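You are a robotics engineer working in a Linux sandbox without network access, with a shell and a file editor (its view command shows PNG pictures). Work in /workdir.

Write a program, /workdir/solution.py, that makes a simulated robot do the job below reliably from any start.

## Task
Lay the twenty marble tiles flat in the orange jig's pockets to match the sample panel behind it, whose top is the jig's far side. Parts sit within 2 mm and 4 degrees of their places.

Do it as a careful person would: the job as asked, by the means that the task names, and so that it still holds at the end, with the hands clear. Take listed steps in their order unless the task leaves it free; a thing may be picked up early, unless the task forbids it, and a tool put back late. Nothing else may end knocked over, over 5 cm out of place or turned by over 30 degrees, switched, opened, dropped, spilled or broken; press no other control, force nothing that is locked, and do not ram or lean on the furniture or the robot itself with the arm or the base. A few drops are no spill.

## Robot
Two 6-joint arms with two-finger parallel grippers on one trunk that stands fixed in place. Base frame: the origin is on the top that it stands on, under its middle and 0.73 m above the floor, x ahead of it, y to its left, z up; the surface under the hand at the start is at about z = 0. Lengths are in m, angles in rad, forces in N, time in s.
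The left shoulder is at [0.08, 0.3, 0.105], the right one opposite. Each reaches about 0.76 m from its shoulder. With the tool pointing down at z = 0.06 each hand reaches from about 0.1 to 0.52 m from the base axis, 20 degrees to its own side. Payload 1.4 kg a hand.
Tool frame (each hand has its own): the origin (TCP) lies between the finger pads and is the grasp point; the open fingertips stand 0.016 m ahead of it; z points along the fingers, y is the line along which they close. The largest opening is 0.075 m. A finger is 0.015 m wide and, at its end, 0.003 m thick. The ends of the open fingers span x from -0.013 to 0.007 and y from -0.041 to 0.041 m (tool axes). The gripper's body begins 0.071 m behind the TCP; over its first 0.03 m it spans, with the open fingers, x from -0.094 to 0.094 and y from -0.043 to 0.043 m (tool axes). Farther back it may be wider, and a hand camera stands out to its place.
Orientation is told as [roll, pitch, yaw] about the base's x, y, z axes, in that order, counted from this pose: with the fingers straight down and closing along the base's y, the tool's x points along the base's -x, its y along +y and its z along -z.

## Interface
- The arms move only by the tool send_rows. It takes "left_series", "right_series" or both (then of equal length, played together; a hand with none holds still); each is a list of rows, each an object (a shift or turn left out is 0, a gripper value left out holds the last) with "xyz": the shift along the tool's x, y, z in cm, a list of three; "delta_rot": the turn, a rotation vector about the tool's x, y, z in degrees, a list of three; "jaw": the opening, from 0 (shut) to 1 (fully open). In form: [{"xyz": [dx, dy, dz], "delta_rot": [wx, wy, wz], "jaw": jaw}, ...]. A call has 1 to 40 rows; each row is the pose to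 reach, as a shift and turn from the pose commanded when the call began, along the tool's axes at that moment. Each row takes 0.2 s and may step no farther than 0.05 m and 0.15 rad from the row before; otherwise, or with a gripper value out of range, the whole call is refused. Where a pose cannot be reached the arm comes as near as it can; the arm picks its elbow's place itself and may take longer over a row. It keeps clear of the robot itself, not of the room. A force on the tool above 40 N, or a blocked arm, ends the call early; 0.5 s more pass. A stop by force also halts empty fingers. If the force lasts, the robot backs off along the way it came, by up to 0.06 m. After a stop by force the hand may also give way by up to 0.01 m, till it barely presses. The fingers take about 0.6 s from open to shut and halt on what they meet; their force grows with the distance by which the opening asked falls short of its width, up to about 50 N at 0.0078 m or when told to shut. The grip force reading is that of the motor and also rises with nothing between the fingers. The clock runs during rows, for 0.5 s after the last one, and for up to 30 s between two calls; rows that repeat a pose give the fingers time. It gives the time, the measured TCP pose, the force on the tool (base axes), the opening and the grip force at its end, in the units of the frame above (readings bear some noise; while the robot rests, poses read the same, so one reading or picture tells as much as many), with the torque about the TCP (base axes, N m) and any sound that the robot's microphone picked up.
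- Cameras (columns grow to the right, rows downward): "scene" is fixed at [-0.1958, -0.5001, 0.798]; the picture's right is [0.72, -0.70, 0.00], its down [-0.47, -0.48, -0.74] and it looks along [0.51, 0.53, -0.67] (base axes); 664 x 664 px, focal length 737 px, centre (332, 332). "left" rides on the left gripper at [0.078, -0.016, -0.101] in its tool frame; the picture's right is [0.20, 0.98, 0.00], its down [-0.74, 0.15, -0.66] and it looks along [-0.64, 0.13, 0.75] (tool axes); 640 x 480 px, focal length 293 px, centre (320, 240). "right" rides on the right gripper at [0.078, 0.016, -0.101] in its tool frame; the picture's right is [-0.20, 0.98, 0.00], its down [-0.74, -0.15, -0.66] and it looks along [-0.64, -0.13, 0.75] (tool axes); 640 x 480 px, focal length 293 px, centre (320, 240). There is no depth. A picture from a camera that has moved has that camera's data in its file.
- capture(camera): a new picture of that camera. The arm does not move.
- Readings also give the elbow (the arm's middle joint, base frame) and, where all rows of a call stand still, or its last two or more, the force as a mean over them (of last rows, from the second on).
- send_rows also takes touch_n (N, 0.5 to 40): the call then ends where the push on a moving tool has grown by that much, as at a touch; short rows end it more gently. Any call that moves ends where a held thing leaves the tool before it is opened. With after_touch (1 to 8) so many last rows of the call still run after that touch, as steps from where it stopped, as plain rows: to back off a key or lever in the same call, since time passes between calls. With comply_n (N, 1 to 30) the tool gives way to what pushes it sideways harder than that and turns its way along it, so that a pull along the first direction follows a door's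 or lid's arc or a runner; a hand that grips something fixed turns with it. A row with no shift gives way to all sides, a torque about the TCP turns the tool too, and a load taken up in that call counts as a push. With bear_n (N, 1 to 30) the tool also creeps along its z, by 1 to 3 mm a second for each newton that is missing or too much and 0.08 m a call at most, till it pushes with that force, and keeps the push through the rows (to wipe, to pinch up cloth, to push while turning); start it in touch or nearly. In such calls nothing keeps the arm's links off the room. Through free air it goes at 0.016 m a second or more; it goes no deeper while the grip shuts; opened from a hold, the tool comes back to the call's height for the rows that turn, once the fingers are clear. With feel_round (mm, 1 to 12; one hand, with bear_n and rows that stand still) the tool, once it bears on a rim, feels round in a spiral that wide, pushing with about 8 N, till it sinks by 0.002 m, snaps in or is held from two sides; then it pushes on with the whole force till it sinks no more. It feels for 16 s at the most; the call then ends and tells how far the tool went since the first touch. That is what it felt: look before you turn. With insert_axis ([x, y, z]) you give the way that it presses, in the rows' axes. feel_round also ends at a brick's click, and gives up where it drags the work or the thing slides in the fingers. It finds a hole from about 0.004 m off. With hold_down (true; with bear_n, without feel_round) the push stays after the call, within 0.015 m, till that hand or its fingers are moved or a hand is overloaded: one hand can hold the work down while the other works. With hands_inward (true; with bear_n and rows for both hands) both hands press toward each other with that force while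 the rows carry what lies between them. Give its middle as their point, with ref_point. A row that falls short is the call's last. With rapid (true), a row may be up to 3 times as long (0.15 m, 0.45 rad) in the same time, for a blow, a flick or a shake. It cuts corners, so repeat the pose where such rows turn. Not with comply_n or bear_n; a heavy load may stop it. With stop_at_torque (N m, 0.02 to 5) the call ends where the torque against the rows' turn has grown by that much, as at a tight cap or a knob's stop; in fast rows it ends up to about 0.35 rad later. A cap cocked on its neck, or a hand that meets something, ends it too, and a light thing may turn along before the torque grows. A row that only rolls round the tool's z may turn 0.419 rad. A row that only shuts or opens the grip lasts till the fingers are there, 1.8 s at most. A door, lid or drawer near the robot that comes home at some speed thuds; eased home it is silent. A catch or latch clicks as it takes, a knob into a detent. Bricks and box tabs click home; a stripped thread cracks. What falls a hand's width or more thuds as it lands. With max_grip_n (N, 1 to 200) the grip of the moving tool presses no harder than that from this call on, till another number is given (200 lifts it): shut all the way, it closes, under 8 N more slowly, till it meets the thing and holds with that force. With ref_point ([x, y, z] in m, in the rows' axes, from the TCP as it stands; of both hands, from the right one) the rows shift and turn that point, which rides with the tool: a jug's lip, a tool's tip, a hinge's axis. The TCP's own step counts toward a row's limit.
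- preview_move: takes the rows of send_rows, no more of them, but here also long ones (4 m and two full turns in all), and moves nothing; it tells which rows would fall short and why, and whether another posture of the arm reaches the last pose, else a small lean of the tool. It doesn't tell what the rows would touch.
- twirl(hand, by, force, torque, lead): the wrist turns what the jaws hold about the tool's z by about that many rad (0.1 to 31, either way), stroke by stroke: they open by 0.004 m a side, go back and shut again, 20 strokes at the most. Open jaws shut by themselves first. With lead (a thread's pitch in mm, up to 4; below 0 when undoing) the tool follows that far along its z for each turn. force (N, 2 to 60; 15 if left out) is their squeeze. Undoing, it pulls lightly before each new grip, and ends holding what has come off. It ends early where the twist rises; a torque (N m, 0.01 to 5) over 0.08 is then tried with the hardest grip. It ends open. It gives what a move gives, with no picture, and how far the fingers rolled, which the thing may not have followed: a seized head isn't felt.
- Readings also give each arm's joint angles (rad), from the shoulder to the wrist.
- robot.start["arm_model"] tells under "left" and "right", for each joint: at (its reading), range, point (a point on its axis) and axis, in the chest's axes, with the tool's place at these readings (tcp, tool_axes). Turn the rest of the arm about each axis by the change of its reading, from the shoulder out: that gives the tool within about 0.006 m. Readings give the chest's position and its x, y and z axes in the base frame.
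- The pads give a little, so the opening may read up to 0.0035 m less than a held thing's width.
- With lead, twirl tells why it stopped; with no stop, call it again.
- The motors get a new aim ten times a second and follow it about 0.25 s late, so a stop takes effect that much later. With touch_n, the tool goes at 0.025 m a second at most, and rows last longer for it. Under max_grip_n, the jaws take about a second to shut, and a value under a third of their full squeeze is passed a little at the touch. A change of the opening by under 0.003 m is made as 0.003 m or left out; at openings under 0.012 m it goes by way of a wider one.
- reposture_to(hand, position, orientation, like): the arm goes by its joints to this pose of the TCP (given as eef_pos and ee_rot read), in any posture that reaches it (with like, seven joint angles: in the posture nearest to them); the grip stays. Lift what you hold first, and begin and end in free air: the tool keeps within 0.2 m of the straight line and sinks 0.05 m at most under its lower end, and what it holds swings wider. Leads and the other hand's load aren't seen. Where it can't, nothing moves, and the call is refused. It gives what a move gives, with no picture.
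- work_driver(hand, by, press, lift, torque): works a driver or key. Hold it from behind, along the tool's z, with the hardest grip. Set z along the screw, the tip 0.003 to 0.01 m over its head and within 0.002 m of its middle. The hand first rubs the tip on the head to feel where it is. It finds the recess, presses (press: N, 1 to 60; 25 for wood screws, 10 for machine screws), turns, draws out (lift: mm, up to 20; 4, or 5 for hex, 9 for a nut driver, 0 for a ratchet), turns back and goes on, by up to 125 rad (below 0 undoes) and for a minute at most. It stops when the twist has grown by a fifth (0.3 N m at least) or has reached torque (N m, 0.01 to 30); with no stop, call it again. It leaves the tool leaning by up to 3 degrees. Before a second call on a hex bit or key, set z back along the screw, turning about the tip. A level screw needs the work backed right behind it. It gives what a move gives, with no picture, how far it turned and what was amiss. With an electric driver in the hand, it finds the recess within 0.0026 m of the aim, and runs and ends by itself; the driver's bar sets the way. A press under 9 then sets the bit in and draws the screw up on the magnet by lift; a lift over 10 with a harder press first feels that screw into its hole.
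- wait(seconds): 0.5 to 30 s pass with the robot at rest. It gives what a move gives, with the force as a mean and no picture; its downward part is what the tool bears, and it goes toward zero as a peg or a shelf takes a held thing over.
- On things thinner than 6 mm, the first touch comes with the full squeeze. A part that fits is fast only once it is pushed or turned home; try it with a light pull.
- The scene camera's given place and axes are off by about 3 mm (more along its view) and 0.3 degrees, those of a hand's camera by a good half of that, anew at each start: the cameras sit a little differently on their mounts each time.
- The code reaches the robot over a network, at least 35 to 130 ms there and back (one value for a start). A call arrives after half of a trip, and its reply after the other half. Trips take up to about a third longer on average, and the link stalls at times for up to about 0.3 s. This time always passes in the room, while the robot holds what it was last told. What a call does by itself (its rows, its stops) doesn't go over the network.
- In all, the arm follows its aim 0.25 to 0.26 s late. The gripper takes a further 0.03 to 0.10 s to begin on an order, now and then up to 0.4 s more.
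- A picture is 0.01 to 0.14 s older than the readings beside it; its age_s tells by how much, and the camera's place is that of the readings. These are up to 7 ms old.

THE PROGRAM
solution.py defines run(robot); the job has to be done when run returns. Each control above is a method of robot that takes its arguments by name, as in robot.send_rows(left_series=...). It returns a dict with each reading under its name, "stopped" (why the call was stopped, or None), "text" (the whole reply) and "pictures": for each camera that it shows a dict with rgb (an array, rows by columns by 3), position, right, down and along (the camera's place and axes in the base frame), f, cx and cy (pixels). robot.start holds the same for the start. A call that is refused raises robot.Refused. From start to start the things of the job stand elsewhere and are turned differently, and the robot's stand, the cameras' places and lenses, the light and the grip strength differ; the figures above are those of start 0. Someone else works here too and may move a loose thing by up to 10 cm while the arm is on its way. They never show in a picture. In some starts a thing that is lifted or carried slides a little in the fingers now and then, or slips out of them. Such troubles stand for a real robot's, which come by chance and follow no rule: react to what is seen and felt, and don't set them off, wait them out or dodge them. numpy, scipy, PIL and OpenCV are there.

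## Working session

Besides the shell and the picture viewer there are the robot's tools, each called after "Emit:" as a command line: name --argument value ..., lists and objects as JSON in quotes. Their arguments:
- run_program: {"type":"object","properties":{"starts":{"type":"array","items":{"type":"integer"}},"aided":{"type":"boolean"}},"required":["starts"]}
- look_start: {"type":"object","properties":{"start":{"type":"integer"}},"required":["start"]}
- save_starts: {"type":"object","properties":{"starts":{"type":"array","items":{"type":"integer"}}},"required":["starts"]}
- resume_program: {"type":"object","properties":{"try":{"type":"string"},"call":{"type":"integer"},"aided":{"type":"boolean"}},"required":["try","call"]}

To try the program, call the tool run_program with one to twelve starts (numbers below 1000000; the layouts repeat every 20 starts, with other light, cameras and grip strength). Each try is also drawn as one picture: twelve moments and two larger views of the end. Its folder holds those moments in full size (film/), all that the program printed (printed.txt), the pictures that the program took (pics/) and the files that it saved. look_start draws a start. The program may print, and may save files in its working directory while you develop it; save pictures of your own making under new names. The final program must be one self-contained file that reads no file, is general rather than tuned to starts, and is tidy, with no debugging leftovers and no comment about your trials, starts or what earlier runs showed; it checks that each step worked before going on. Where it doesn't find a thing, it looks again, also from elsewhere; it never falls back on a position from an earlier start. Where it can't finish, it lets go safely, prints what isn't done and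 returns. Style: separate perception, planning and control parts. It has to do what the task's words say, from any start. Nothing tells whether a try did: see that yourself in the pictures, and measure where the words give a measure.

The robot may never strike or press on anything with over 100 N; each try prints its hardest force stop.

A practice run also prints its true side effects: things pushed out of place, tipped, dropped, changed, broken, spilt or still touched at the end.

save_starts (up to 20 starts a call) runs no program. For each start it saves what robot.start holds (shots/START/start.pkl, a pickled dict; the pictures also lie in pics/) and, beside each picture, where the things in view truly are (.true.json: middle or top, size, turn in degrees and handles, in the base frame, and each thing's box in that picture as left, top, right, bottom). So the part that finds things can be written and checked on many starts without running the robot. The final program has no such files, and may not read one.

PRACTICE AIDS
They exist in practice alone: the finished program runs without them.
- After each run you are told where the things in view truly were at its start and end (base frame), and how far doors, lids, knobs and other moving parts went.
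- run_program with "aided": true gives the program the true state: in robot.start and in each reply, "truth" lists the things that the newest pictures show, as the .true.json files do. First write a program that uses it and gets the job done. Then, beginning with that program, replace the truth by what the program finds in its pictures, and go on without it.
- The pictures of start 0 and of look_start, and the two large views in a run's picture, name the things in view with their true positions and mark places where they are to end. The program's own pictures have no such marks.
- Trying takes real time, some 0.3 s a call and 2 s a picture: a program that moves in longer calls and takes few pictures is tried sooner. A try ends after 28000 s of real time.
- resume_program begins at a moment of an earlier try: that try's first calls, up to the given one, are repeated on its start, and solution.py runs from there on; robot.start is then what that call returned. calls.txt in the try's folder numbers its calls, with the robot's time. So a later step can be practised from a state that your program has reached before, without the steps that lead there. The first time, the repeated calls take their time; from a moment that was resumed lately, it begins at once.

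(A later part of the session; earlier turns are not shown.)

```bash
cd /workdir && wc -l parts/*.py && cat parts/a_head.py parts/a_kin.py
```

```text
  189 parts/a_head.py
   99 parts/a_kin.py
  457 parts/b_percept.py
   98 parts/b_qjig.py
   82 parts/c_calib.py
  121 parts/d_bench.py
  209 parts/e_plan.py
  127 parts/f_control.py
  298 parts/g_job.py
   23 parts/z_dev.py
 1703 total
"""Lay twenty marble tiles in the jig's pockets so that they match the sample panel.

The file has four parts: geometry, perception, planning and control; run() ties them together.
Lengths are in m and angles in rad. Poses are 4 x 4 matrices in the robot's base frame.
"""
import copy
import itertools
from collections import namedtuple

import cv2
import numpy as np
from scipy.optimize import linear_sum_assignment
from scipy.spatial.transform import Rotation

# ======================================================================================
# Geometry
# ======================================================================================

MM = 0.001
DEG = np.pi / 180
SIDES = ("left", "right")

# ---- Poses ---------------------------------------------------------------------------

inverse = np.linalg.inv


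def turn(vector):
    vector = np.asarray(vector, float)
    return Rotation.from_rotvec(vector.reshape(-1, 3)).as_matrix().reshape(vector.shape[:-1] + (3, 3))


def turn_x(angle):
    return turn(np.multiply.outer(angle, [1, 0, 0]))


def turn_y(angle):
    return turn(np.multiply.outer(angle, [0, 1, 0]))


def turn_z(angle):
    return turn(np.multiply.outer(angle, [0, 0, 1]))


def make_pose(rotation=np.eye(3), position=(0, 0, 0)):
    pose = np.zeros(np.broadcast_shapes(np.shape(rotation)[:-2], np.shape(position)[:-1]) + (4, 4))
    pose[..., :3, :3], pose[..., :3, 3], pose[..., 3, 3] = rotation, position, 1
    return pose


def apply(pose, points):
    shift = pose[..., :3, 3] if np.ndim(points) == 1 else pose[..., None, :3, 3]
    return np.asarray(points) @ np.swapaxes(pose[..., :3, :3], -1, -2) + shift


def nudge(pose, step):
    """The pose shifted by step[:3] and turned about its own origin by step[3:]."""
    return make_pose(turn(step[..., 3:]) @ pose[..., :3, :3], pose[..., :3, 3] + step[..., :3])


def difference(goal, pose):
    """The step that nudges pose onto goal."""
    rotation = Rotation.from_matrix(goal[:3, :3] @ pose[:3, :3].T)
    return np.r_[goal[:3, 3] - pose[:3, 3], rotation.as_rotvec()]


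def carried_step(start, end):
    """The matrix that turns a nudge about one point into the same motion as a nudge about another."""
    matrix = np.eye(6)
    matrix[:3, 3:] = np.cross(np.eye(3), end - start).T
    return matrix


def raised(pose, height):
    return make_pose(position=np.multiply.outer(height, [0, 0, 1])) @ pose


def yaw_of(pose):
    return np.arctan2(pose[1, 0], pose[0, 0])


def spread(*sigmas):
    """A covariance with these standard deviations."""
    return np.diag(np.square(sigmas))


def flat_spread(shift, yaw):
    """The covariance of a thing that is known to lie flat."""
    return spread(shift, shift, 0.03 * MM, 0.03 * DEG, 0.03 * DEG, yaw)


class Box:
    def __init__(self, pose, half):
        self.pose, self.half = pose, np.asarray(half)

    @staticmethod
    def between(frame, low, high):
        return Box(frame @ make_pose(position=np.add(low, high) / 2), np.subtract(high, low) / 2)

    @property
    def xy(self):
        return self.pose[:2, 3]

    def corners(self):
        return apply(self.pose, np.array(list(itertools.product((-1, 1), repeat=3))) * self.half)

    def distance(self, points):
        """Distance of points from the surface, below zero inside."""
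        beyond = np.abs(apply(inverse(self.pose), points)) - self.half
        return np.linalg.norm(np.maximum(beyond, 0), axis=-1) + np.minimum(beyond.max(-1), 0)


# ---- Tiles, jig and workstation ------------------------------------------------------

PITCH = 30 * MM
TILE_HEIGHT = 15 * MM
LONG = (57 * MM, 27 * MM, TILE_HEIGHT)
SQUARE = (27 * MM, 27 * MM, TILE_HEIGHT)
TILE_SIZES = {"white": LONG, "green": LONG, "red": SQUARE, "yellow": SQUARE}

FLOOR = 8 * MM
RIB_TOP = 13 * MM
LAID_TOP = FLOOR + TILE_HEIGHT
PLATE = np.array([[-100, -100], [110, -100], [110, 100], [-100, 100]]) * MM

# Pockets as (row, column, rows, columns); row 0 is the far side, column 0 the left one.
PINWHEEL = [(0, 0, 2, 1), (0, 1, 1, 2), (1, 2, 2, 1), (2, 0, 1, 2), (1, 1, 1, 1)]
POCKETS = [(r + top, c + left, h, w) for top in (0, 3) for left in (0, 3) for r, c, h, w in PINWHEEL]


class Tile(Box):
    """A tile: its colour, the pose of its middle (x along its length) and how well that is known."""

    def __init__(self, colour, pose, covariance=None):
        super().__init__(pose, np.array(TILE_SIZES[colour]) / 2)
        self.colour, self.covariance = colour, covariance
        self.prior = pose, covariance
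        self.match, self.support, self.seen = 0.0, 0.0, 0

    @property
    def symmetry(self):
        return np.pi / 2 if self.half[0] == self.half[1] else np.pi

    def alike(self, pose):
        """All poses in which the tile fills the same space as in this one."""
        return pose @ make_pose(turn_z(np.arange(0, 1.99 * np.pi, self.symmetry)))


def pocket_pose(jig, pocket):
    """The pose of a tile that lies in this pocket."""
    row, column, rows, columns = pocket
    middle = [(3 - row - rows / 2) * PITCH, (3 - column - columns / 2) * PITCH, FLOOR + TILE_HEIGHT / 2]
    return jig @ make_pose(turn_z(np.pi / 2 if columns > rows else 0), middle)


def rib_segments():
    """The middle lines of the ribs' tops in the jig's frame, cell by cell."""
    ends = set()
    for row, column, rows, columns in POCKETS:
        for r in range(row, row + rows):
            ends |= {((r, c), (r + 1, c)) for c in (column, column + columns)}
        for c in range(column, column + columns):
            ends |= {((r, c), (r, c + 1)) for r in (row, row + rows)}
    flat = (3 - np.array(sorted(ends))) * PITCH
    return np.concatenate([flat, np.full((len(flat), 2, 1), RIB_TOP)], axis=2)


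RIBS = rib_segments()
PANEL_MIDDLE = np.array([0.254, 0, 0.12])


def over_jig(jig, xy, margin=0.0):
    local = (xy - jig[:2, 3]) @ jig[:2, :2]
    return np.all((local > PLATE.min(0) - margin) & (local < PLATE.max(0) + margin), axis=-1)


def jig_boxes(jig):
    """The jig's plate and the block that its ribs enclose."""
    return [Box.between(jig, (*PLATE.min(0), -0.05), (*PLATE.max(0), FLOOR)), Box.between(jig, RIBS.min((0, 1)) * [1, 1, 0], RIBS.max((0, 1)))]


def furniture(jig):
    """Keep-out boxes for what is built round the jig: sample panel and its foot, board, display stand, walls."""
    return [Box.between(jig @ make_pose(turn_y(30 * DEG), (0.207, 0, 0)), (-0.018, -0.115, 0.01), (0.08, 0.115, 0.285)),
            Box.between(jig, (0.2, -0.115, -0.05), (0.37, 0.115, 0.014)),
            Box.between(jig @ make_pose(turn_y(28 * DEG), (0.173, 0, 0)), (0, -0.75, 0), (0.1, -0.285, 0.31)),
            Box.between(jig, (-0.115, -1.2, -0.05), (0.11, -0.378, 0.06)),
            Box.between(jig, (-1.0, 0.487, -0.1), (1.0, 1.0, 2.0)),
            Box.between(jig, (0.388, -2.0, -0.1), (1.0, 1.0, 2.0))]


# ---- The robot -----------------------------------------------------------------------

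TOOL_DOWN = np.diag([-1.0, 1.0, -1.0])
TIP = 15.5 * MM
TIP_HALF_WIDTH = 5.8 * MM
MAX_OPENING = 75 * MM

ARM_BASES = {"left": np.array([0.06, 0.3, 0.105]), "right": np.array([0.06, -0.3, 0.105])}
OUTWARD = {"left": 1, "right": -1}
SHOULDER_OFFSET, UPPER_ARM, FOREARM, FOREARM_BEND, WRIST_LINK = 0.02, 0.264, 0.25224, 0.24017, 0.074
WRIST_IN_TOOL = np.array([-0.044, 0, -0.1662])
JOINT_RANGES = np.array([[-2.2, 2.2], [-1.536, 2.059], [0.4, 3.054], [-1.536, 1.536], [-1.536, 1.536], [-2.059, 2.059]])

BASE_PLATES = [Box(make_pose(position=base * [1, 1, 0]), (0.037, 0.101, 0.02)) for base in ARM_BASES.values()]
# Spheres as (x, y, z, radius).
MAST = np.array([[0, 0, -0.01, 0.06], [0, 0, 0.05, 0.042]] + [[0.02 - 0.33 * z, 0, z, 0.03] for z in np.arange(0.1, 0.6, 0.05)])
GRIPPER = np.array([[-65, 30, -85, 26], [-65, -30, -85, 26], [-15, 30, -82, 24], [-15, -30, -82, 24], [82, 12, -106, 20],
                    [82, -12, -106, 20], [35, 0, -118, 20], [-44, 0, -120, 34], [-44, 0, -170, 34]]) * MM


def other_side(side):
    return SIDES[side == "left"]


def joint_angles(side, pose):
    """The joint angles that give this tool pose, or that stretch the arm toward it."""
    wrist = apply(pose, WRIST_IN_TOOL) - ARM_BASES[side]
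    swing = np.arctan2(wrist[..., 1], wrist[..., 0])
    rest = turn_z(-swing) @ pose[..., :3, :3] @ TOOL_DOWN
    lean, roll = np.arctan2(rest[..., 0, 2], rest[..., 2, 2]), -np.arcsin(np.clip(rest[..., 1, 2], -1, 1))
    twist = np.arctan2(rest[..., 1, 0], rest[..., 1, 1])
    out = np.hypot(wrist[..., 0], wrist[..., 1]) - SHOULDER_OFFSET + WRIST_LINK * np.sin(lean)
    up = wrist[..., 2] + WRIST_LINK * np.cos(lean)
    span = np.clip(np.hypot(out, up), UPPER_ARM - FOREARM + MM, UPPER_ARM + FOREARM - 0.1 * MM)
    shoulder = np.arctan2(out, up) - np.arccos((UPPER_ARM ** 2 + span ** 2 - FOREARM ** 2) / (2 * UPPER_ARM * span))
    elbow = np.arccos((span ** 2 - UPPER_ARM ** 2 - FOREARM ** 2) / (2 * UPPER_ARM * FOREARM)) + FOREARM_BEND
    return np.stack([swing, shoulder, elbow, lean + np.pi - shoulder - elbow, roll, twist], -1)


def joint_axes(side, angles):
    """A point on each joint's axis, the axes, and the tool's pose at these joint angles."""
    swing, shoulder, elbow, wrist, roll, twist = np.moveaxis(angles, -1, 0)
    plane = turn_z(swing)
    lean = shoulder + elbow + wrist - np.pi
    upper, fore, down = ((plane @ turn_y(angle))[..., 2] for angle in (shoulder, shoulder + elbow - FOREARM_BEND, lean + np.pi))
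    links = [0 * down, SHOULDER_OFFSET * plane[..., 0], UPPER_ARM * upper, FOREARM * fore, WRIST_LINK * down, 0 * down]
    points = ARM_BASES[side] + np.cumsum(np.stack(links, -2), axis=-2)
    rolled = plane @ turn_y(lean) @ turn_x(roll)
    rotation = rolled @ turn_z(twist) @ TOOL_DOWN
    axes = np.stack([plane[..., 2], plane[..., 1], plane[..., 1], plane[..., 1], rolled[..., 0], rolled[..., 2]], -2)
    return points, axes, make_pose(rotation, points[..., 5, :] - rotation @ WRIST_IN_TOOL)


def joint_margin(angles):
    """How far the tightest joint is from its stop; below zero where the pose is out of reach."""
    return np.minimum(angles - JOINT_RANGES[:, 0], JOINT_RANGES[:, 1] - angles).min(-1)


def arm_spheres(side, pose):
    """Spheres round an arm at this tool pose: gripper and wrist first, upper arm and its post last."""
    points, axes, _ = joint_axes(side, joint_angles(side, pose))
    base, shoulder, elbow, pitch, wrist = np.moveaxis(points[..., :5, :], -2, 0)
    crook = elbow + 0.06 * np.cross(pitch - elbow, axes[..., 2, :]) / FOREARM
    parts = [(wrist + 0.052 * axes[..., 4, :], 0.038), (pitch, 0.042)]
    parts += [(crook + share * (pitch - crook), 0.036) for share in np.linspace(0, 0.8, 5)] + [(elbow, 0.052)]
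    parts += [(shoulder + share * (elbow - shoulder), 0.04) for share in np.linspace(0.8, 0.2, 4)]
    parts += [(base, 0.048), (base - [0, 0, 0.06], 0.042)]
    centres = np.concatenate([apply(pose, GRIPPER[:, :3]), np.stack([centre for centre, _ in parts], -2)], -2)
    radii = np.r_[GRIPPER[:, 3], [radius for _, radius in parts]]
    return np.concatenate([centres, np.broadcast_to(radii[:, None], centres.shape[:-1] + (1,))], -1)


HAND_SPHERES, UPPER_ARM_SPHERES, MOVING_SPHERES = slice(0, len(GRIPPER) + 1), slice(-6, None), slice(0, -2)


def sphere_gap(first, second):
    """The least gap between two sets of spheres."""
    between = np.linalg.norm(first[..., :, None, :3] - second[..., None, :, :3], axis=-1)
    return (between - first[..., :, None, 3] - second[..., None, :, 3]).min((-1, -2))


def finger_sections(opening, side):
    """Cross-sections of one finger in the tool's frame, from its tip upward."""
    levels = [(15.6, -5.8, 6.6, 2.6, 2.6), (-11, -27.5, 6.8, 7.5, 5), (-48, -58, 8, 29, 12), (-71, -75, 10, 33, 20)]
    sections = np.array([[[far, 0, z], [near, 0, z], [near, thick, z], [far, thin, z]]
                         for z, far, near, thick, thin in levels]) * MM
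    return (sections + [0, opening / 2, 0]) * [1, side, 1]


def finger_points(opening):
    """Points on the outsides of both fingers in the tool's frame, closest together near the tips."""
    points = []
    for side in (-1, 1):
        tip, middle, root, _ = finger_sections(opening, side)
        for section in [*np.linspace(tip, middle, 5), (middle + root) / 2, root]:
            points += [section[:2], np.linspace(section[2], section[3], 4)]
    return np.concatenate(points)
```

```bash
cd /workdir && cat parts/b_percept.py
```

```text
# ======================================================================================
# Perception
# ======================================================================================

HAND_BODY_ROW = 350
FINGER_OUTLINE = np.array([[6.7, 6.6, -7], [6.6, 2.56, 15.6], [5.7, 0.05, 15.5], [-5.8, 0, 15.2], [-21.5, 0.6, -3.9]]) * MM


def stated_pose(picture):
    """The camera's pose as the picture states it: x right, y down, z along the view."""
    left, _, right = np.linalg.svd(np.array([picture["right"], picture["down"], picture["along"]]).T)
    return make_pose(left @ right, picture["position"])


class View:
    """A picture, the pose of its camera and the pixels that the robot's own hand covers."""

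    def __init__(self, picture, pose, covariance):
        self.rgb = cv2.GaussianBlur(np.asarray(picture["rgb"], np.float32), (0, 0), 0.55)
        self.focal = picture["f"]
        self.centre = np.array([picture["cx"], picture["cy"]]) - 0.5
        self.pose, self.covariance = pose, covariance
        self.prior = pose, covariance
        self.support, self.seen = 0.0, 0
        self.clear = np.ones(self.rgb.shape[:2], np.float32)
        self.clear[:3], self.clear[-3:], self.clear[:, :3], self.clear[:, -3:] = 0, 0, 0, 0
        self._colours = None

    @property
    def eye(self):
        return self.pose[:3, 3]

    def pixels(self, local):
        return np.where(local[..., 2:] > 0, self.focal * local[..., :2] / np.maximum(local[..., 2:], 1e-3) + self.centre, -99)

    def project(self, points):
        return self.pixels(apply(inverse(self.pose), points))

    def on_plane(self, pixels, height):
        """Where the rays through these pixels meet a level plane; far away if they never do."""
        flat = (np.asarray(pixels) - self.centre) / self.focal
        rays = np.concatenate([flat, np.ones_like(flat[..., :1])], -1) @ self.pose[:3, :3].T
        return self.eye + rays * (height - self.eye[2]) / np.minimum(rays[..., 2:], -1e-3)

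    def cover_hand(self, mount, opening):
        for side in (-1, 1):
            sections = self.pixels(apply(inverse(mount), finger_sections(opening, side)))
            for lower, upper in zip(sections, sections[1:]):
                hull = cv2.convexHull(np.round(np.r_[lower, upper]).astype(np.int32))
                cv2.fillConvexPoly(self.clear, hull, 0)
                cv2.polylines(self.clear, [hull], True, 0, 7)
        self.clear[HAND_BODY_ROW:] = 0

    def cover_solids(self, boxes, spheres):
        """Marks where these things stand between the camera and the bench."""
        rows, columns = np.mgrid[2:self.clear.shape[0]:4, 2:self.clear.shape[1]:4]
        ends = self.on_plane(np.stack([columns, rows], -1), TILE_HEIGHT).reshape(-1, 3)
        rays = (ends - self.eye) / np.linalg.norm(ends - self.eye, axis=1, keepdims=True)
        centres = spheres[:, :3] - self.eye
        along = rays @ centres.T
        behind = (along > 0) & (np.sum(centres ** 2, axis=1) - along ** 2 < spheres[:, 3] ** 2)
        covered = (hidden_by(self, ends, boxes) | behind.any(1)).reshape(rows.shape)
        self.clear[cv2.resize(covered.astype(np.uint8), self.clear.shape[::-1], interpolation=cv2.INTER_NEAREST) > 0] = 0

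    def is_clear(self, pixels):
        return sample(self.clear, pixels) > 0.99

    def is_near(self, xy):
        """Whether the camera looks down on this place steeply enough."""
        return np.linalg.norm(xy - self.eye[:2], axis=-1) < 2.2 * self.eye[2]

    def shows(self, points, blockers=()):
        return self.is_clear(self.project(points)) & ~hidden_by(self, points, blockers)

    @property
    def colours(self):
        if self._colours is None:
            self._colours = classify_colours(self)
        return self._colours


def sample(image, pixels):
    """The image's values at these pixels, zero outside it."""
    flat = np.clip(pixels, -9, 9999).reshape(-1, 2).astype(np.float32)
    padded = np.zeros((len(flat) // 512 + 1, 512, 2), np.float32)
    padded.reshape(-1, 2)[:len(flat)] = flat
    values = cv2.remap(image, padded, None, cv2.INTER_LINEAR)
    return values.reshape((-1,) + image.shape[2:])[:len(flat)].reshape(pixels.shape[:-1] + image.shape[2:])


def ramp(value, low, high):
    return np.clip((value - low) / (high - low), 0, 1).astype(np.float32)


def classify_colours(view):
    """How much each pixel looks like each material, judged against the bench's wood."""
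    log = np.log(cv2.GaussianBlur(view.rgb, (0, 0), 0.8) + 4)
    red, yellow, light = log[..., 0] - log[..., 1], log[..., 1] - log[..., 2], log.mean(2)
    rows, columns = np.mgrid[:red.shape[0]:4, :red.shape[1]:4]
    ground = view.on_plane(np.stack([columns, rows], -1), 0)
    near = (np.abs(ground[..., 0] - 0.32) < 0.32) & (np.abs(ground[..., 1]) < 0.6) & (view.clear[::4, ::4] > 0)
    tints = np.stack([red, yellow, light], -1)[::4, ::4]
    woody = near & (np.abs(tints[..., 0] - 0.18) < 0.12) & (np.abs(tints[..., 1] - 0.15) < 0.17)
    wood = np.median(tints[woody], axis=0) if woody.sum() > 150 else np.array([0.18, 0.14, np.median(light)])
    red, yellow, light = red - wood[0], yellow - wood[1], light - wood[2]
    crimson = 0.85 * (red - 0.2) - yellow
    return {
        "green": ramp(-red, 0.17, 0.27) * ramp(yellow, -0.09, -0.03),
        "yellow": ramp(yellow - np.maximum(red, 0), 0.16, 0.3),
        "red": ramp(red, 0.18, 0.28) * ramp(crimson, 0.07, 0.15),
        "white": ramp(-red - yellow + 0.2 * np.maximum(light, 0), 0.08, 0.15) * ramp(light, -0.35, -0.05)
        * ramp(red, -0.27, -0.2),
        "orange": ramp(red, 0.1, 0.2) * ramp(crimson, 0.15, 0.07) * ramp(yellow - red, 0.2, 0.1),
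        "wood": ramp(np.hypot(red, yellow * 0.8), 0.11, 0.07),
    }


# ---- Edges ---------------------------------------------------------------------------

def points_along(view, starts, ends, spacing=4.0, margin=3.0):
    """Points on segments, evenly spaced in the picture; also their directions and segments' numbers."""
    lengths = np.minimum(np.linalg.norm(view.project(ends) - view.project(starts), axis=1), 400)
    counts = np.maximum(((lengths - 2 * margin) / spacing + 1).astype(int), 0)
    index = np.repeat(np.arange(len(starts)), counts)
    rank = np.arange(len(index)) - np.repeat(np.cumsum(counts) - counts, counts)
    share = 0.5 + (rank - (counts[index] - 1) / 2) * spacing / lengths[index]
    directions = (ends - starts)[index]
    return starts[index] + directions * share[:, None], directions, index


def image_normals(view, points, directions, outward):
    """The points' pixels, and the edge's normals there that point the way of outward."""
    pixels = view.project(points)
    along = view.project(points + directions * 1e-3) - pixels
    normals = along[:, ::-1] * [-1, 1] / np.linalg.norm(along, axis=1, keepdims=True)
    side = np.sum((view.project(points + outward * 1e-4) - pixels) * normals, axis=1)
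    return pixels, normals * np.where(side < 0, -1, 1)[:, None]


BEVEL = np.array([0.27, 0.27, 0.4]) * MM
PROFILE_STEP = 0.5
PROFILE_PAD = 4


def profiles(view, pixels, normals, radius):
    """Colours across an edge, averaged along it, and the offsets at which they were taken."""
    reach = int(np.ceil(radius / PROFILE_STEP)) + PROFILE_PAD + 1
    offsets = np.arange(-reach, reach + 1) * PROFILE_STEP
    across = pixels[:, None] + normals[:, None] * offsets[:, None]
    along = normals[:, ::-1] * [-1, 1]
    grid = across[:, :, None] + along[:, None, None] * np.arange(-2, 3)[:, None]
    return sample(view.rgb, grid).mean(2), offsets[PROFILE_PAD:-PROFILE_PAD]


def shifted(profile, steps):
    return profile[:, PROFILE_PAD + steps:profile.shape[1] - PROFILE_PAD + steps]


def best_peak(response, weight, offsets, radius):
    """The offset and strength of each response's best peak."""
    before, here, after = response[:, :-2], response[:, 1:-1], response[:, 2:]
    strength = np.where((here >= before) & (here > after), here * weight[:, 1:-1], 0)
    best = np.argmax(strength * np.exp(-0.5 * (offsets[1:-1] / radius) ** 2), axis=1)
    at = np.arange(len(best)), best
    fraction = 0.5 * (before[at] - after[at]) / np.minimum(before[at] - 2 * here[at] + after[at], -1e-6)
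    return offsets[1:-1][best] + PROFILE_STEP * np.clip(fraction, -1, 1), strength[at]


def tint(rgb):
    """Coordinates in which shade counts for less than hue."""
    log = np.log(rgb + 8)
    return np.stack([log[..., 0] - log[..., 1], 0.8 * (log[..., 1] - log[..., 2]), 0.25 * log.mean(-1)], -1)


def find_steps(view, pixels, normals, inside, radius):
    """Where the colour first leaves that of the face inside the edge, and how plain that step is."""
    profile, offsets = profiles(view, pixels, normals, radius + 1.5)
    response = np.linalg.norm(shifted(profile, 1) - shifted(profile, -1), axis=2)
    unlike = np.linalg.norm(tint(shifted(profile, 0)) - tint(inside)[:, None], axis=2)
    low = unlike[:, :len(offsets) // 2].min(1, keepdims=True)
    limit = low + np.clip(0.45 * (unlike.max(1, keepdims=True) - low), 0.02, 0.16)
    belonging = np.cumsum(np.clip((limit - unlike) / (limit - low), -1, 1), axis=1)
    weight = np.exp((belonging - belonging.max(1, keepdims=True)) / 2.5) * (np.abs(offsets) <= radius + 0.3)
    offset, strength = best_peak(response, weight, offsets, 1.5 * radius)
    return offset, ramp(strength, 1.2, 5) * ramp(low[:, 0], 0.3, 0.18)


def find_ridges(view, pixels, normals, radius):
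    """Where a rib's light top runs; normals point away from its visible flank."""
    profile, offsets = profiles(view, pixels, normals, radius)
    grey = profile.mean(2)
    response = shifted(grey, 0) - (shifted(grey, -3) + shifted(grey, 3)) / 2
    warm = ramp(np.log((shifted(profile, 0)[..., 0] + 4) / (shifted(profile, 0)[..., 2] + 4)), 0.15, 0.3)
    offset, strength = best_peak(response, warm * (shifted(grey, 0) > shifted(grey, -3) - 3), offsets, radius)
    return offset, ramp(strength, 2.5, 9)


def hidden_by(view, points, boxes, margin=0.7 * MM):
    """Which points lie behind one of these boxes."""
    hidden = np.zeros(len(points), bool)
    for box in boxes:
        back = inverse(box.pose)
        eye = apply(back, view.eye)
        rays = apply(back, points) - eye + 1e-12
        first, second = (-box.half - margin - eye) / rays, (box.half + margin - eye) / rays
        enter, leave = np.minimum(first, second).max(1), np.maximum(first, second).min(1)
        hidden |= (enter < leave) & (enter < 1) & (leave > 0)
    return hidden


def face_colour(view, tile, normal, others):
    """The middling colour of what shows of a tile's face, or None."""
    first, second = np.eye(3)[normal == 0]
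    grid = np.linspace(-0.75, 0.75, 6)
    points = apply(tile.pose, np.array([normal + a * first + b * second for a in grid for b in grid]) * tile.half)
    pixels = view.project(points)
    shown = view.is_clear(pixels) & ~hidden_by(view, points, others, 0)
    return np.median(sample(view.rgb, pixels[shown]), axis=0) if shown.sum() >= 3 else None


def tile_edges(view, tile, others, top_only):
    """The edges of a tile that can be measured: their ends, outward ways and the colours inside."""
    eye = apply(inverse(tile.pose), view.eye)
    up, sides = np.eye(3)[2], np.array([(1, 0, 0), (0, 1, 0), (-1, 0, 0), (0, -1, 0)], float)
    aheads = np.roll(sides, -1, axis=0)
    rims = view.project(apply(tile.pose, np.array([sides + up, sides + up + 0.1 * aheads, sides - up]) * tile.half))
    along, down = rims[1] - rims[0], rims[2] - rims[0]
    widths = np.abs(along[:, 0] * down[:, 1] - along[:, 1] * down[:, 0]) / np.linalg.norm(along, axis=1)
    widths *= sides @ eye > np.abs(sides) @ tile.half
    top = face_colour(view, tile, up, others)
    edges = []
    for k, (side, ahead) in enumerate(zip(sides, aheads)):
        if top is not None and not 1.6 < widths[k] < 3:
            level = up * (0.3 if 0 < widths[k] < 3 else 1)
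            edges.append((side + level - ahead, side + level + ahead, side, top))
        colour = face_colour(view, tile, side, others) if widths[k] >= 3 else None
        if colour is None:
            continue
        if not top_only:
            edges.append((side - up - ahead, side - up + ahead, -up, colour))
        for way, neighbour in ((ahead, (k + 1) % 4), (-ahead, (k - 1) % 4)):
            if widths[neighbour] < 1.6:
                edges.append((side + way + up, side + way - up * (0.2 if top_only else 1), way, colour))
    if not edges:
        return None
    starts, ends, outward, inside = (np.array(part) for part in zip(*edges))
    half = tile.half - BEVEL
    return apply(tile.pose, starts * half), apply(tile.pose, ends * half), outward @ tile.pose[:3, :3].T, inside


def measure_tile(view, tile, others, top_only, radius):
    """Edge points of a tile, the pixels where they were found, their normals and weights."""
    edges = tile_edges(view, tile, others, top_only)
    if edges is None:
        return None
    starts, ends, outward, inside = edges
    points, directions, index = points_along(view, starts, ends)
    pixels, normals = image_normals(view, points, directions, outward[index])
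    keep = view.is_clear(pixels) & ~hidden_by(view, points, others)
    if keep.sum() < 3:
        return None
    offset, weight = find_steps(view, pixels[keep], normals[keep], inside[index][keep], radius)
    return points[keep], pixels[keep] + normals[keep] * offset[:, None], normals[keep], weight


def measure_ribs(view, jig, tiles, radius):
    points, directions, _ = points_along(view, apply(jig, RIBS[:, 0]), apply(jig, RIBS[:, 1]), 6.0, 6.0)
    pixels, normals = image_normals(view, points, directions, np.array([0, 0, 1.0]))
    keep = view.is_clear(pixels) & ~hidden_by(view, points, tiles, 2.2 * MM)
    if keep.sum() < 3:
        return None
    offset, weight = find_ridges(view, pixels[keep], normals[keep], radius)
    return points[keep], pixels[keep] + normals[keep] * offset[:, None], normals[keep], weight


# ---- Fitting -------------------------------------------------------------------------

EDGE_NOISE = 0.6


def edge_terms(view, points, found, normals):
    """Each edge's miss in pixels, and how it changes as its point moves."""
    local = apply(inverse(view.pose), points)
    miss = np.sum((view.pixels(local) - found) * normals, axis=1)
    slope = np.c_[normals, -np.sum(normals * local[:, :2], axis=1) / local[:, 2]] * view.focal / local[:, 2:]
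    return miss, slope @ view.pose[:3, :3].T


def rigid_slopes(slope, points, origin):
    return np.c_[slope, np.cross(points - origin, slope)]


def fit(view, tiles=(), jig=None, held=None, radii=(5, 3, 1.5), blockers=()):
    """Refines the camera's pose and those of the tiles, all together, from the picture's edges.

    The tiles stand still in the world and a held one rides with the camera. Each starts from its pose
    and is drawn toward its prior. Each is told its new covariance, how many edge points of it showed
    and what share of them bore it out; the view is told the same of the jig's ribs.
    """
    bodies = [view] + list(tiles) + ([held] if held else [])
    solids = bodies[1:] + list(blockers)
    begun, stiffness = [body.prior[0] for body in bodies], [np.linalg.inv(body.prior[1]) for body in bodies]
    moved = np.array([difference(body.pose, start) for body, start in zip(bodies, begun)])
    if held:
        moved[-1] = difference(begun[0] @ inverse(view.pose) @ held.pose, begun[-1])
    for radius in radii:
        found = [measure_ribs(view, jig, solids, radius) if jig is not None else None]
        for tile in bodies[1:]:
            others = [other for other in solids if other is not tile and np.linalg.norm(other.xy - tile.xy) < 0.13]
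            in_jig = tile is not held and jig is not None and over_jig(jig, tile.xy)
            found.append(measure_tile(view, tile, others, in_jig, radius))
        anchors = [np.eye(4)] + [inverse(body.pose) for body in bodies[1:]]
        for scale in (0.7 * radius, 0.45 * radius, 0.3 * radius):
            normal_matrix, gradient = np.zeros((6 * len(bodies),) * 2), np.zeros(6 * len(bodies))
            for k, (body, measured) in enumerate(zip(bodies, found)):
                own = np.arange(6 * k, 6 * k + 6)
                normal_matrix[np.ix_(own, own)] += stiffness[k]
                gradient[own] += stiffness[k] @ moved[k]
                if measured is None:
                    body.seen, body.support = 0, 0.0
                    continue
                points, pixels, normals, weight = measured
                points = apply(body.pose @ anchors[k], points) if k else points
                miss, slope = edge_terms(view, points, pixels, normals)
                body.seen, body.support = len(miss), np.mean((np.abs(miss) < 0.9) & (weight > 0.2))
                if k == 0:
                    slopes = -rigid_slopes(slope, points, view.eye)
                else:
                    slopes = rigid_slopes(slope, points, body.pose[:3, 3])
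                    if body is not held:
                        slopes, own = np.c_[-rigid_slopes(slope, points, view.eye), slopes], np.r_[0:6, own]
                weighted = slopes.T * weight / (1 + (miss / scale) ** 2) / EDGE_NOISE ** 2
                normal_matrix[np.ix_(own, own)] += weighted @ slopes
                gradient[own] += weighted @ miss
            moved -= np.linalg.solve(normal_matrix, gradient).reshape(-1, 6)
            for body, start, step in zip(bodies, begun, moved):
                body.pose = nudge(start, step)
            if held:
                held.pose = view.pose @ inverse(begun[0]) @ held.pose
    covariance = np.linalg.inv(normal_matrix)
    for k, body in enumerate(bodies):
        body.covariance = covariance[6 * k:6 * k + 6, 6 * k:6 * k + 6]


def fit_mount(picture, mount, opening):
    """The camera's true pose on the hand, from the outline of the fingertips; None if they don't show well."""
    view = View(picture, mount, None)
    prior = np.linalg.inv(spread(2 * MM, 1.5 * MM, 2 * MM, 0.1 * DEG, 0.1 * DEG, 0.1 * DEG))
    outlines = [(FINGER_OUTLINE + [0, opening / 2, 0]) * [1, side, 1] for side in (-1, 1)]
    starts, ends = np.concatenate([o[:-1] for o in outlines]), np.concatenate([o[1:] for o in outlines])
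    outward = np.array([[0, 1, 0], [0, 0, 1], [0, -1, 0], [0, -1, 0]] * 2) * np.repeat([[1, -1, 1], [1, 1, 1]], 4, axis=0)
    moved = np.zeros(6)
    for radius in (10, 7, 4, 2, 1.5):
        points, directions, index = points_along(view, starts, ends, 2.5, 1.8)
        pixels, normals = image_normals(view, points, directions, outward[index])
        dark = np.median(sample(view.rgb, view.project(np.array([[0, s * (opening / 2 + MM), -5 * MM] for s in (-1, 1)]))), 0)
        offset, weight = find_steps(view, pixels, normals, np.tile(dark, (len(pixels), 1)), radius)
        for scale in (0.7 * radius, 0.45 * radius, 0.3 * radius):
            miss, slope = edge_terms(view, points, pixels + normals * offset[:, None], normals)
            slopes = -rigid_slopes(slope, points, view.eye)
            weighted = slopes.T * weight / (1 + (miss / scale) ** 2) / 0.4 ** 2
            moved -= np.linalg.solve(weighted @ slopes + prior, weighted @ miss + prior @ moved)
            view.pose = nudge(mount, moved)
    return view.pose, np.mean((np.abs(miss) < 0.5) & (weight > 0.3))


# ---- Finding things ------------------------------------------------------------------

def plan_view(view, image, middle, height, size, step):
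    """The image redrawn from above on a level square; rows run along x and columns along y."""
    ticks = (np.arange(size) - size // 2) * step
    x, y = np.meshgrid(ticks + middle[0], ticks + middle[1], indexing="ij")
    return sample(image, view.project(np.stack([x, y, np.full_like(x, height)], -1)))


def drawn(polygon, size, step):
    """The convex hull of points (x, y) drawn as a plan view about the origin."""
    canvas = np.zeros((size, size), np.uint8)
    corners = np.round((polygon[:, ::-1] / step + size // 2) * 16).astype(np.int32)
    cv2.fillConvexPoly(canvas, cv2.convexHull(corners), 1, shift=4)
    return canvas.astype(np.float32)


def match_tile(view, colour, image, middle, foot):
    """The level tile near middle whose outline best covers the colour, and a score up to 1."""
    step, height = 1.5 * MM, foot + TILE_HEIGHT / 2
    likeness = plan_view(view, image * view.clear, middle, height, 125, step)
    known = plan_view(view, view.clear, middle, height, 125, step)
    best = None, -1.0
    tile = Tile(colour, np.eye(4), None)
    for yaw in np.arange(0, tile.symmetry, 6 * DEG):
        tile.pose = make_pose(turn_z(yaw), [*middle, height])
        outline = view.on_plane(view.project(tile.corners()), height)[:, :2] - middle
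        whole, top = drawn(outline, 81, step), drawn(outline[1::2], 81, step)
        ring = cv2.dilate(whole, np.ones((7, 7))) - whole
        inner = 0.55 * top + 0.45 * whole if colour == "white" else whole
        shown, filled, spilt = (cv2.matchTemplate(a, b / b.sum(), cv2.TM_CCORR)
                                for a, b in ((known, inner), (likeness, inner), (likeness, ring)))
        score = (filled + 0.85 * (1 - shown)) - 0.7 * spilt - 3 * np.maximum(0.55 - shown, 0)
        at = np.unravel_index(score.argmax(), score.shape)
        if score[at] > best[1]:
            best = make_pose(turn_z(yaw), [*(middle + (np.array(at) - 22) * step), height]), score[at]
    tile = Tile(colour, best[0], flat_spread(6 * MM, 6 * DEG))
    tile.match = best[1]
    return tile


def silhouette(view, tile, grow=0):
    canvas = np.zeros(view.clear.shape, np.uint8)
    hull = cv2.convexHull(np.round(np.clip(view.project(tile.corners()), -2000, 2000)).astype(np.int32))
    cv2.fillConvexPoly(canvas, hull, 1)
    if grow:
        cv2.polylines(canvas, [hull], True, 1, 2 * grow + 1)
    return canvas > 0


def surround_share(view, tile, names):
    """The share of a band round the tile that shows one of these materials."""
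    angles = np.linspace(0, 2 * np.pi, 40, endpoint=False)
    ring = np.c_[np.cos(angles), np.sin(angles), np.zeros(40)] * (tile.half * 1.25 + 12 * MM) - [0, 0, tile.half[2]]
    points = apply(tile.pose, ring)
    pixels = view.project(points)
    pixels = pixels[view.is_clear(pixels) & ~hidden_by(view, points, [tile], 2 * MM)]
    return np.mean(np.max([sample(view.colours[name], pixels) for name in names], axis=0)) if len(pixels) else 0.0


def find_tiles(view, wanted, ignore=(), foot=0.0, colours=tuple(TILE_SIZES)):
    """Level tiles whose place wanted(xy) accepts, apart from those in ignore."""
    tiles = []
    for colour in colours:
        image = view.colours[colour] * view.clear
        for known in ignore:
            image[silhouette(view, known, 2)] = 0
        blobs = cv2.morphologyEx((image > 0.5).astype(np.uint8), cv2.MORPH_OPEN, np.ones((3, 3)))
        count, labels, stats, _ = cv2.connectedComponentsWithStats(blobs)
        for label in np.flatnonzero(stats[1:, cv2.CC_STAT_AREA] > 30) + 1:
            rest = labels == label
            for _ in range(3):
                depth = cv2.distanceTransform(rest.astype(np.uint8), cv2.DIST_L2, 3)
                core = np.argwhere(depth > 0.8 * depth.max())[:, ::-1]
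                seed = core[np.argmin(np.linalg.norm(core - core.mean(0), axis=1))]
                middle = view.on_plane(seed, foot + TILE_HEIGHT / 2)
                if not (view.is_near(middle[:2]) and wanted(middle[:2])):
                    break
                area = silhouette(view, Tile(colour, make_pose(position=middle), None)).sum()
                if not 0.3 * area < rest.sum() < 4 * area:
                    break
                tile = match_tile(view, colour, image, middle[:2], foot)
                if tile.match < 0.5:
                    break
                tiles.append(tile)
                rest &= ~silhouette(view, tile, 2)
                if not rest.any():
                    break
    return tiles
```

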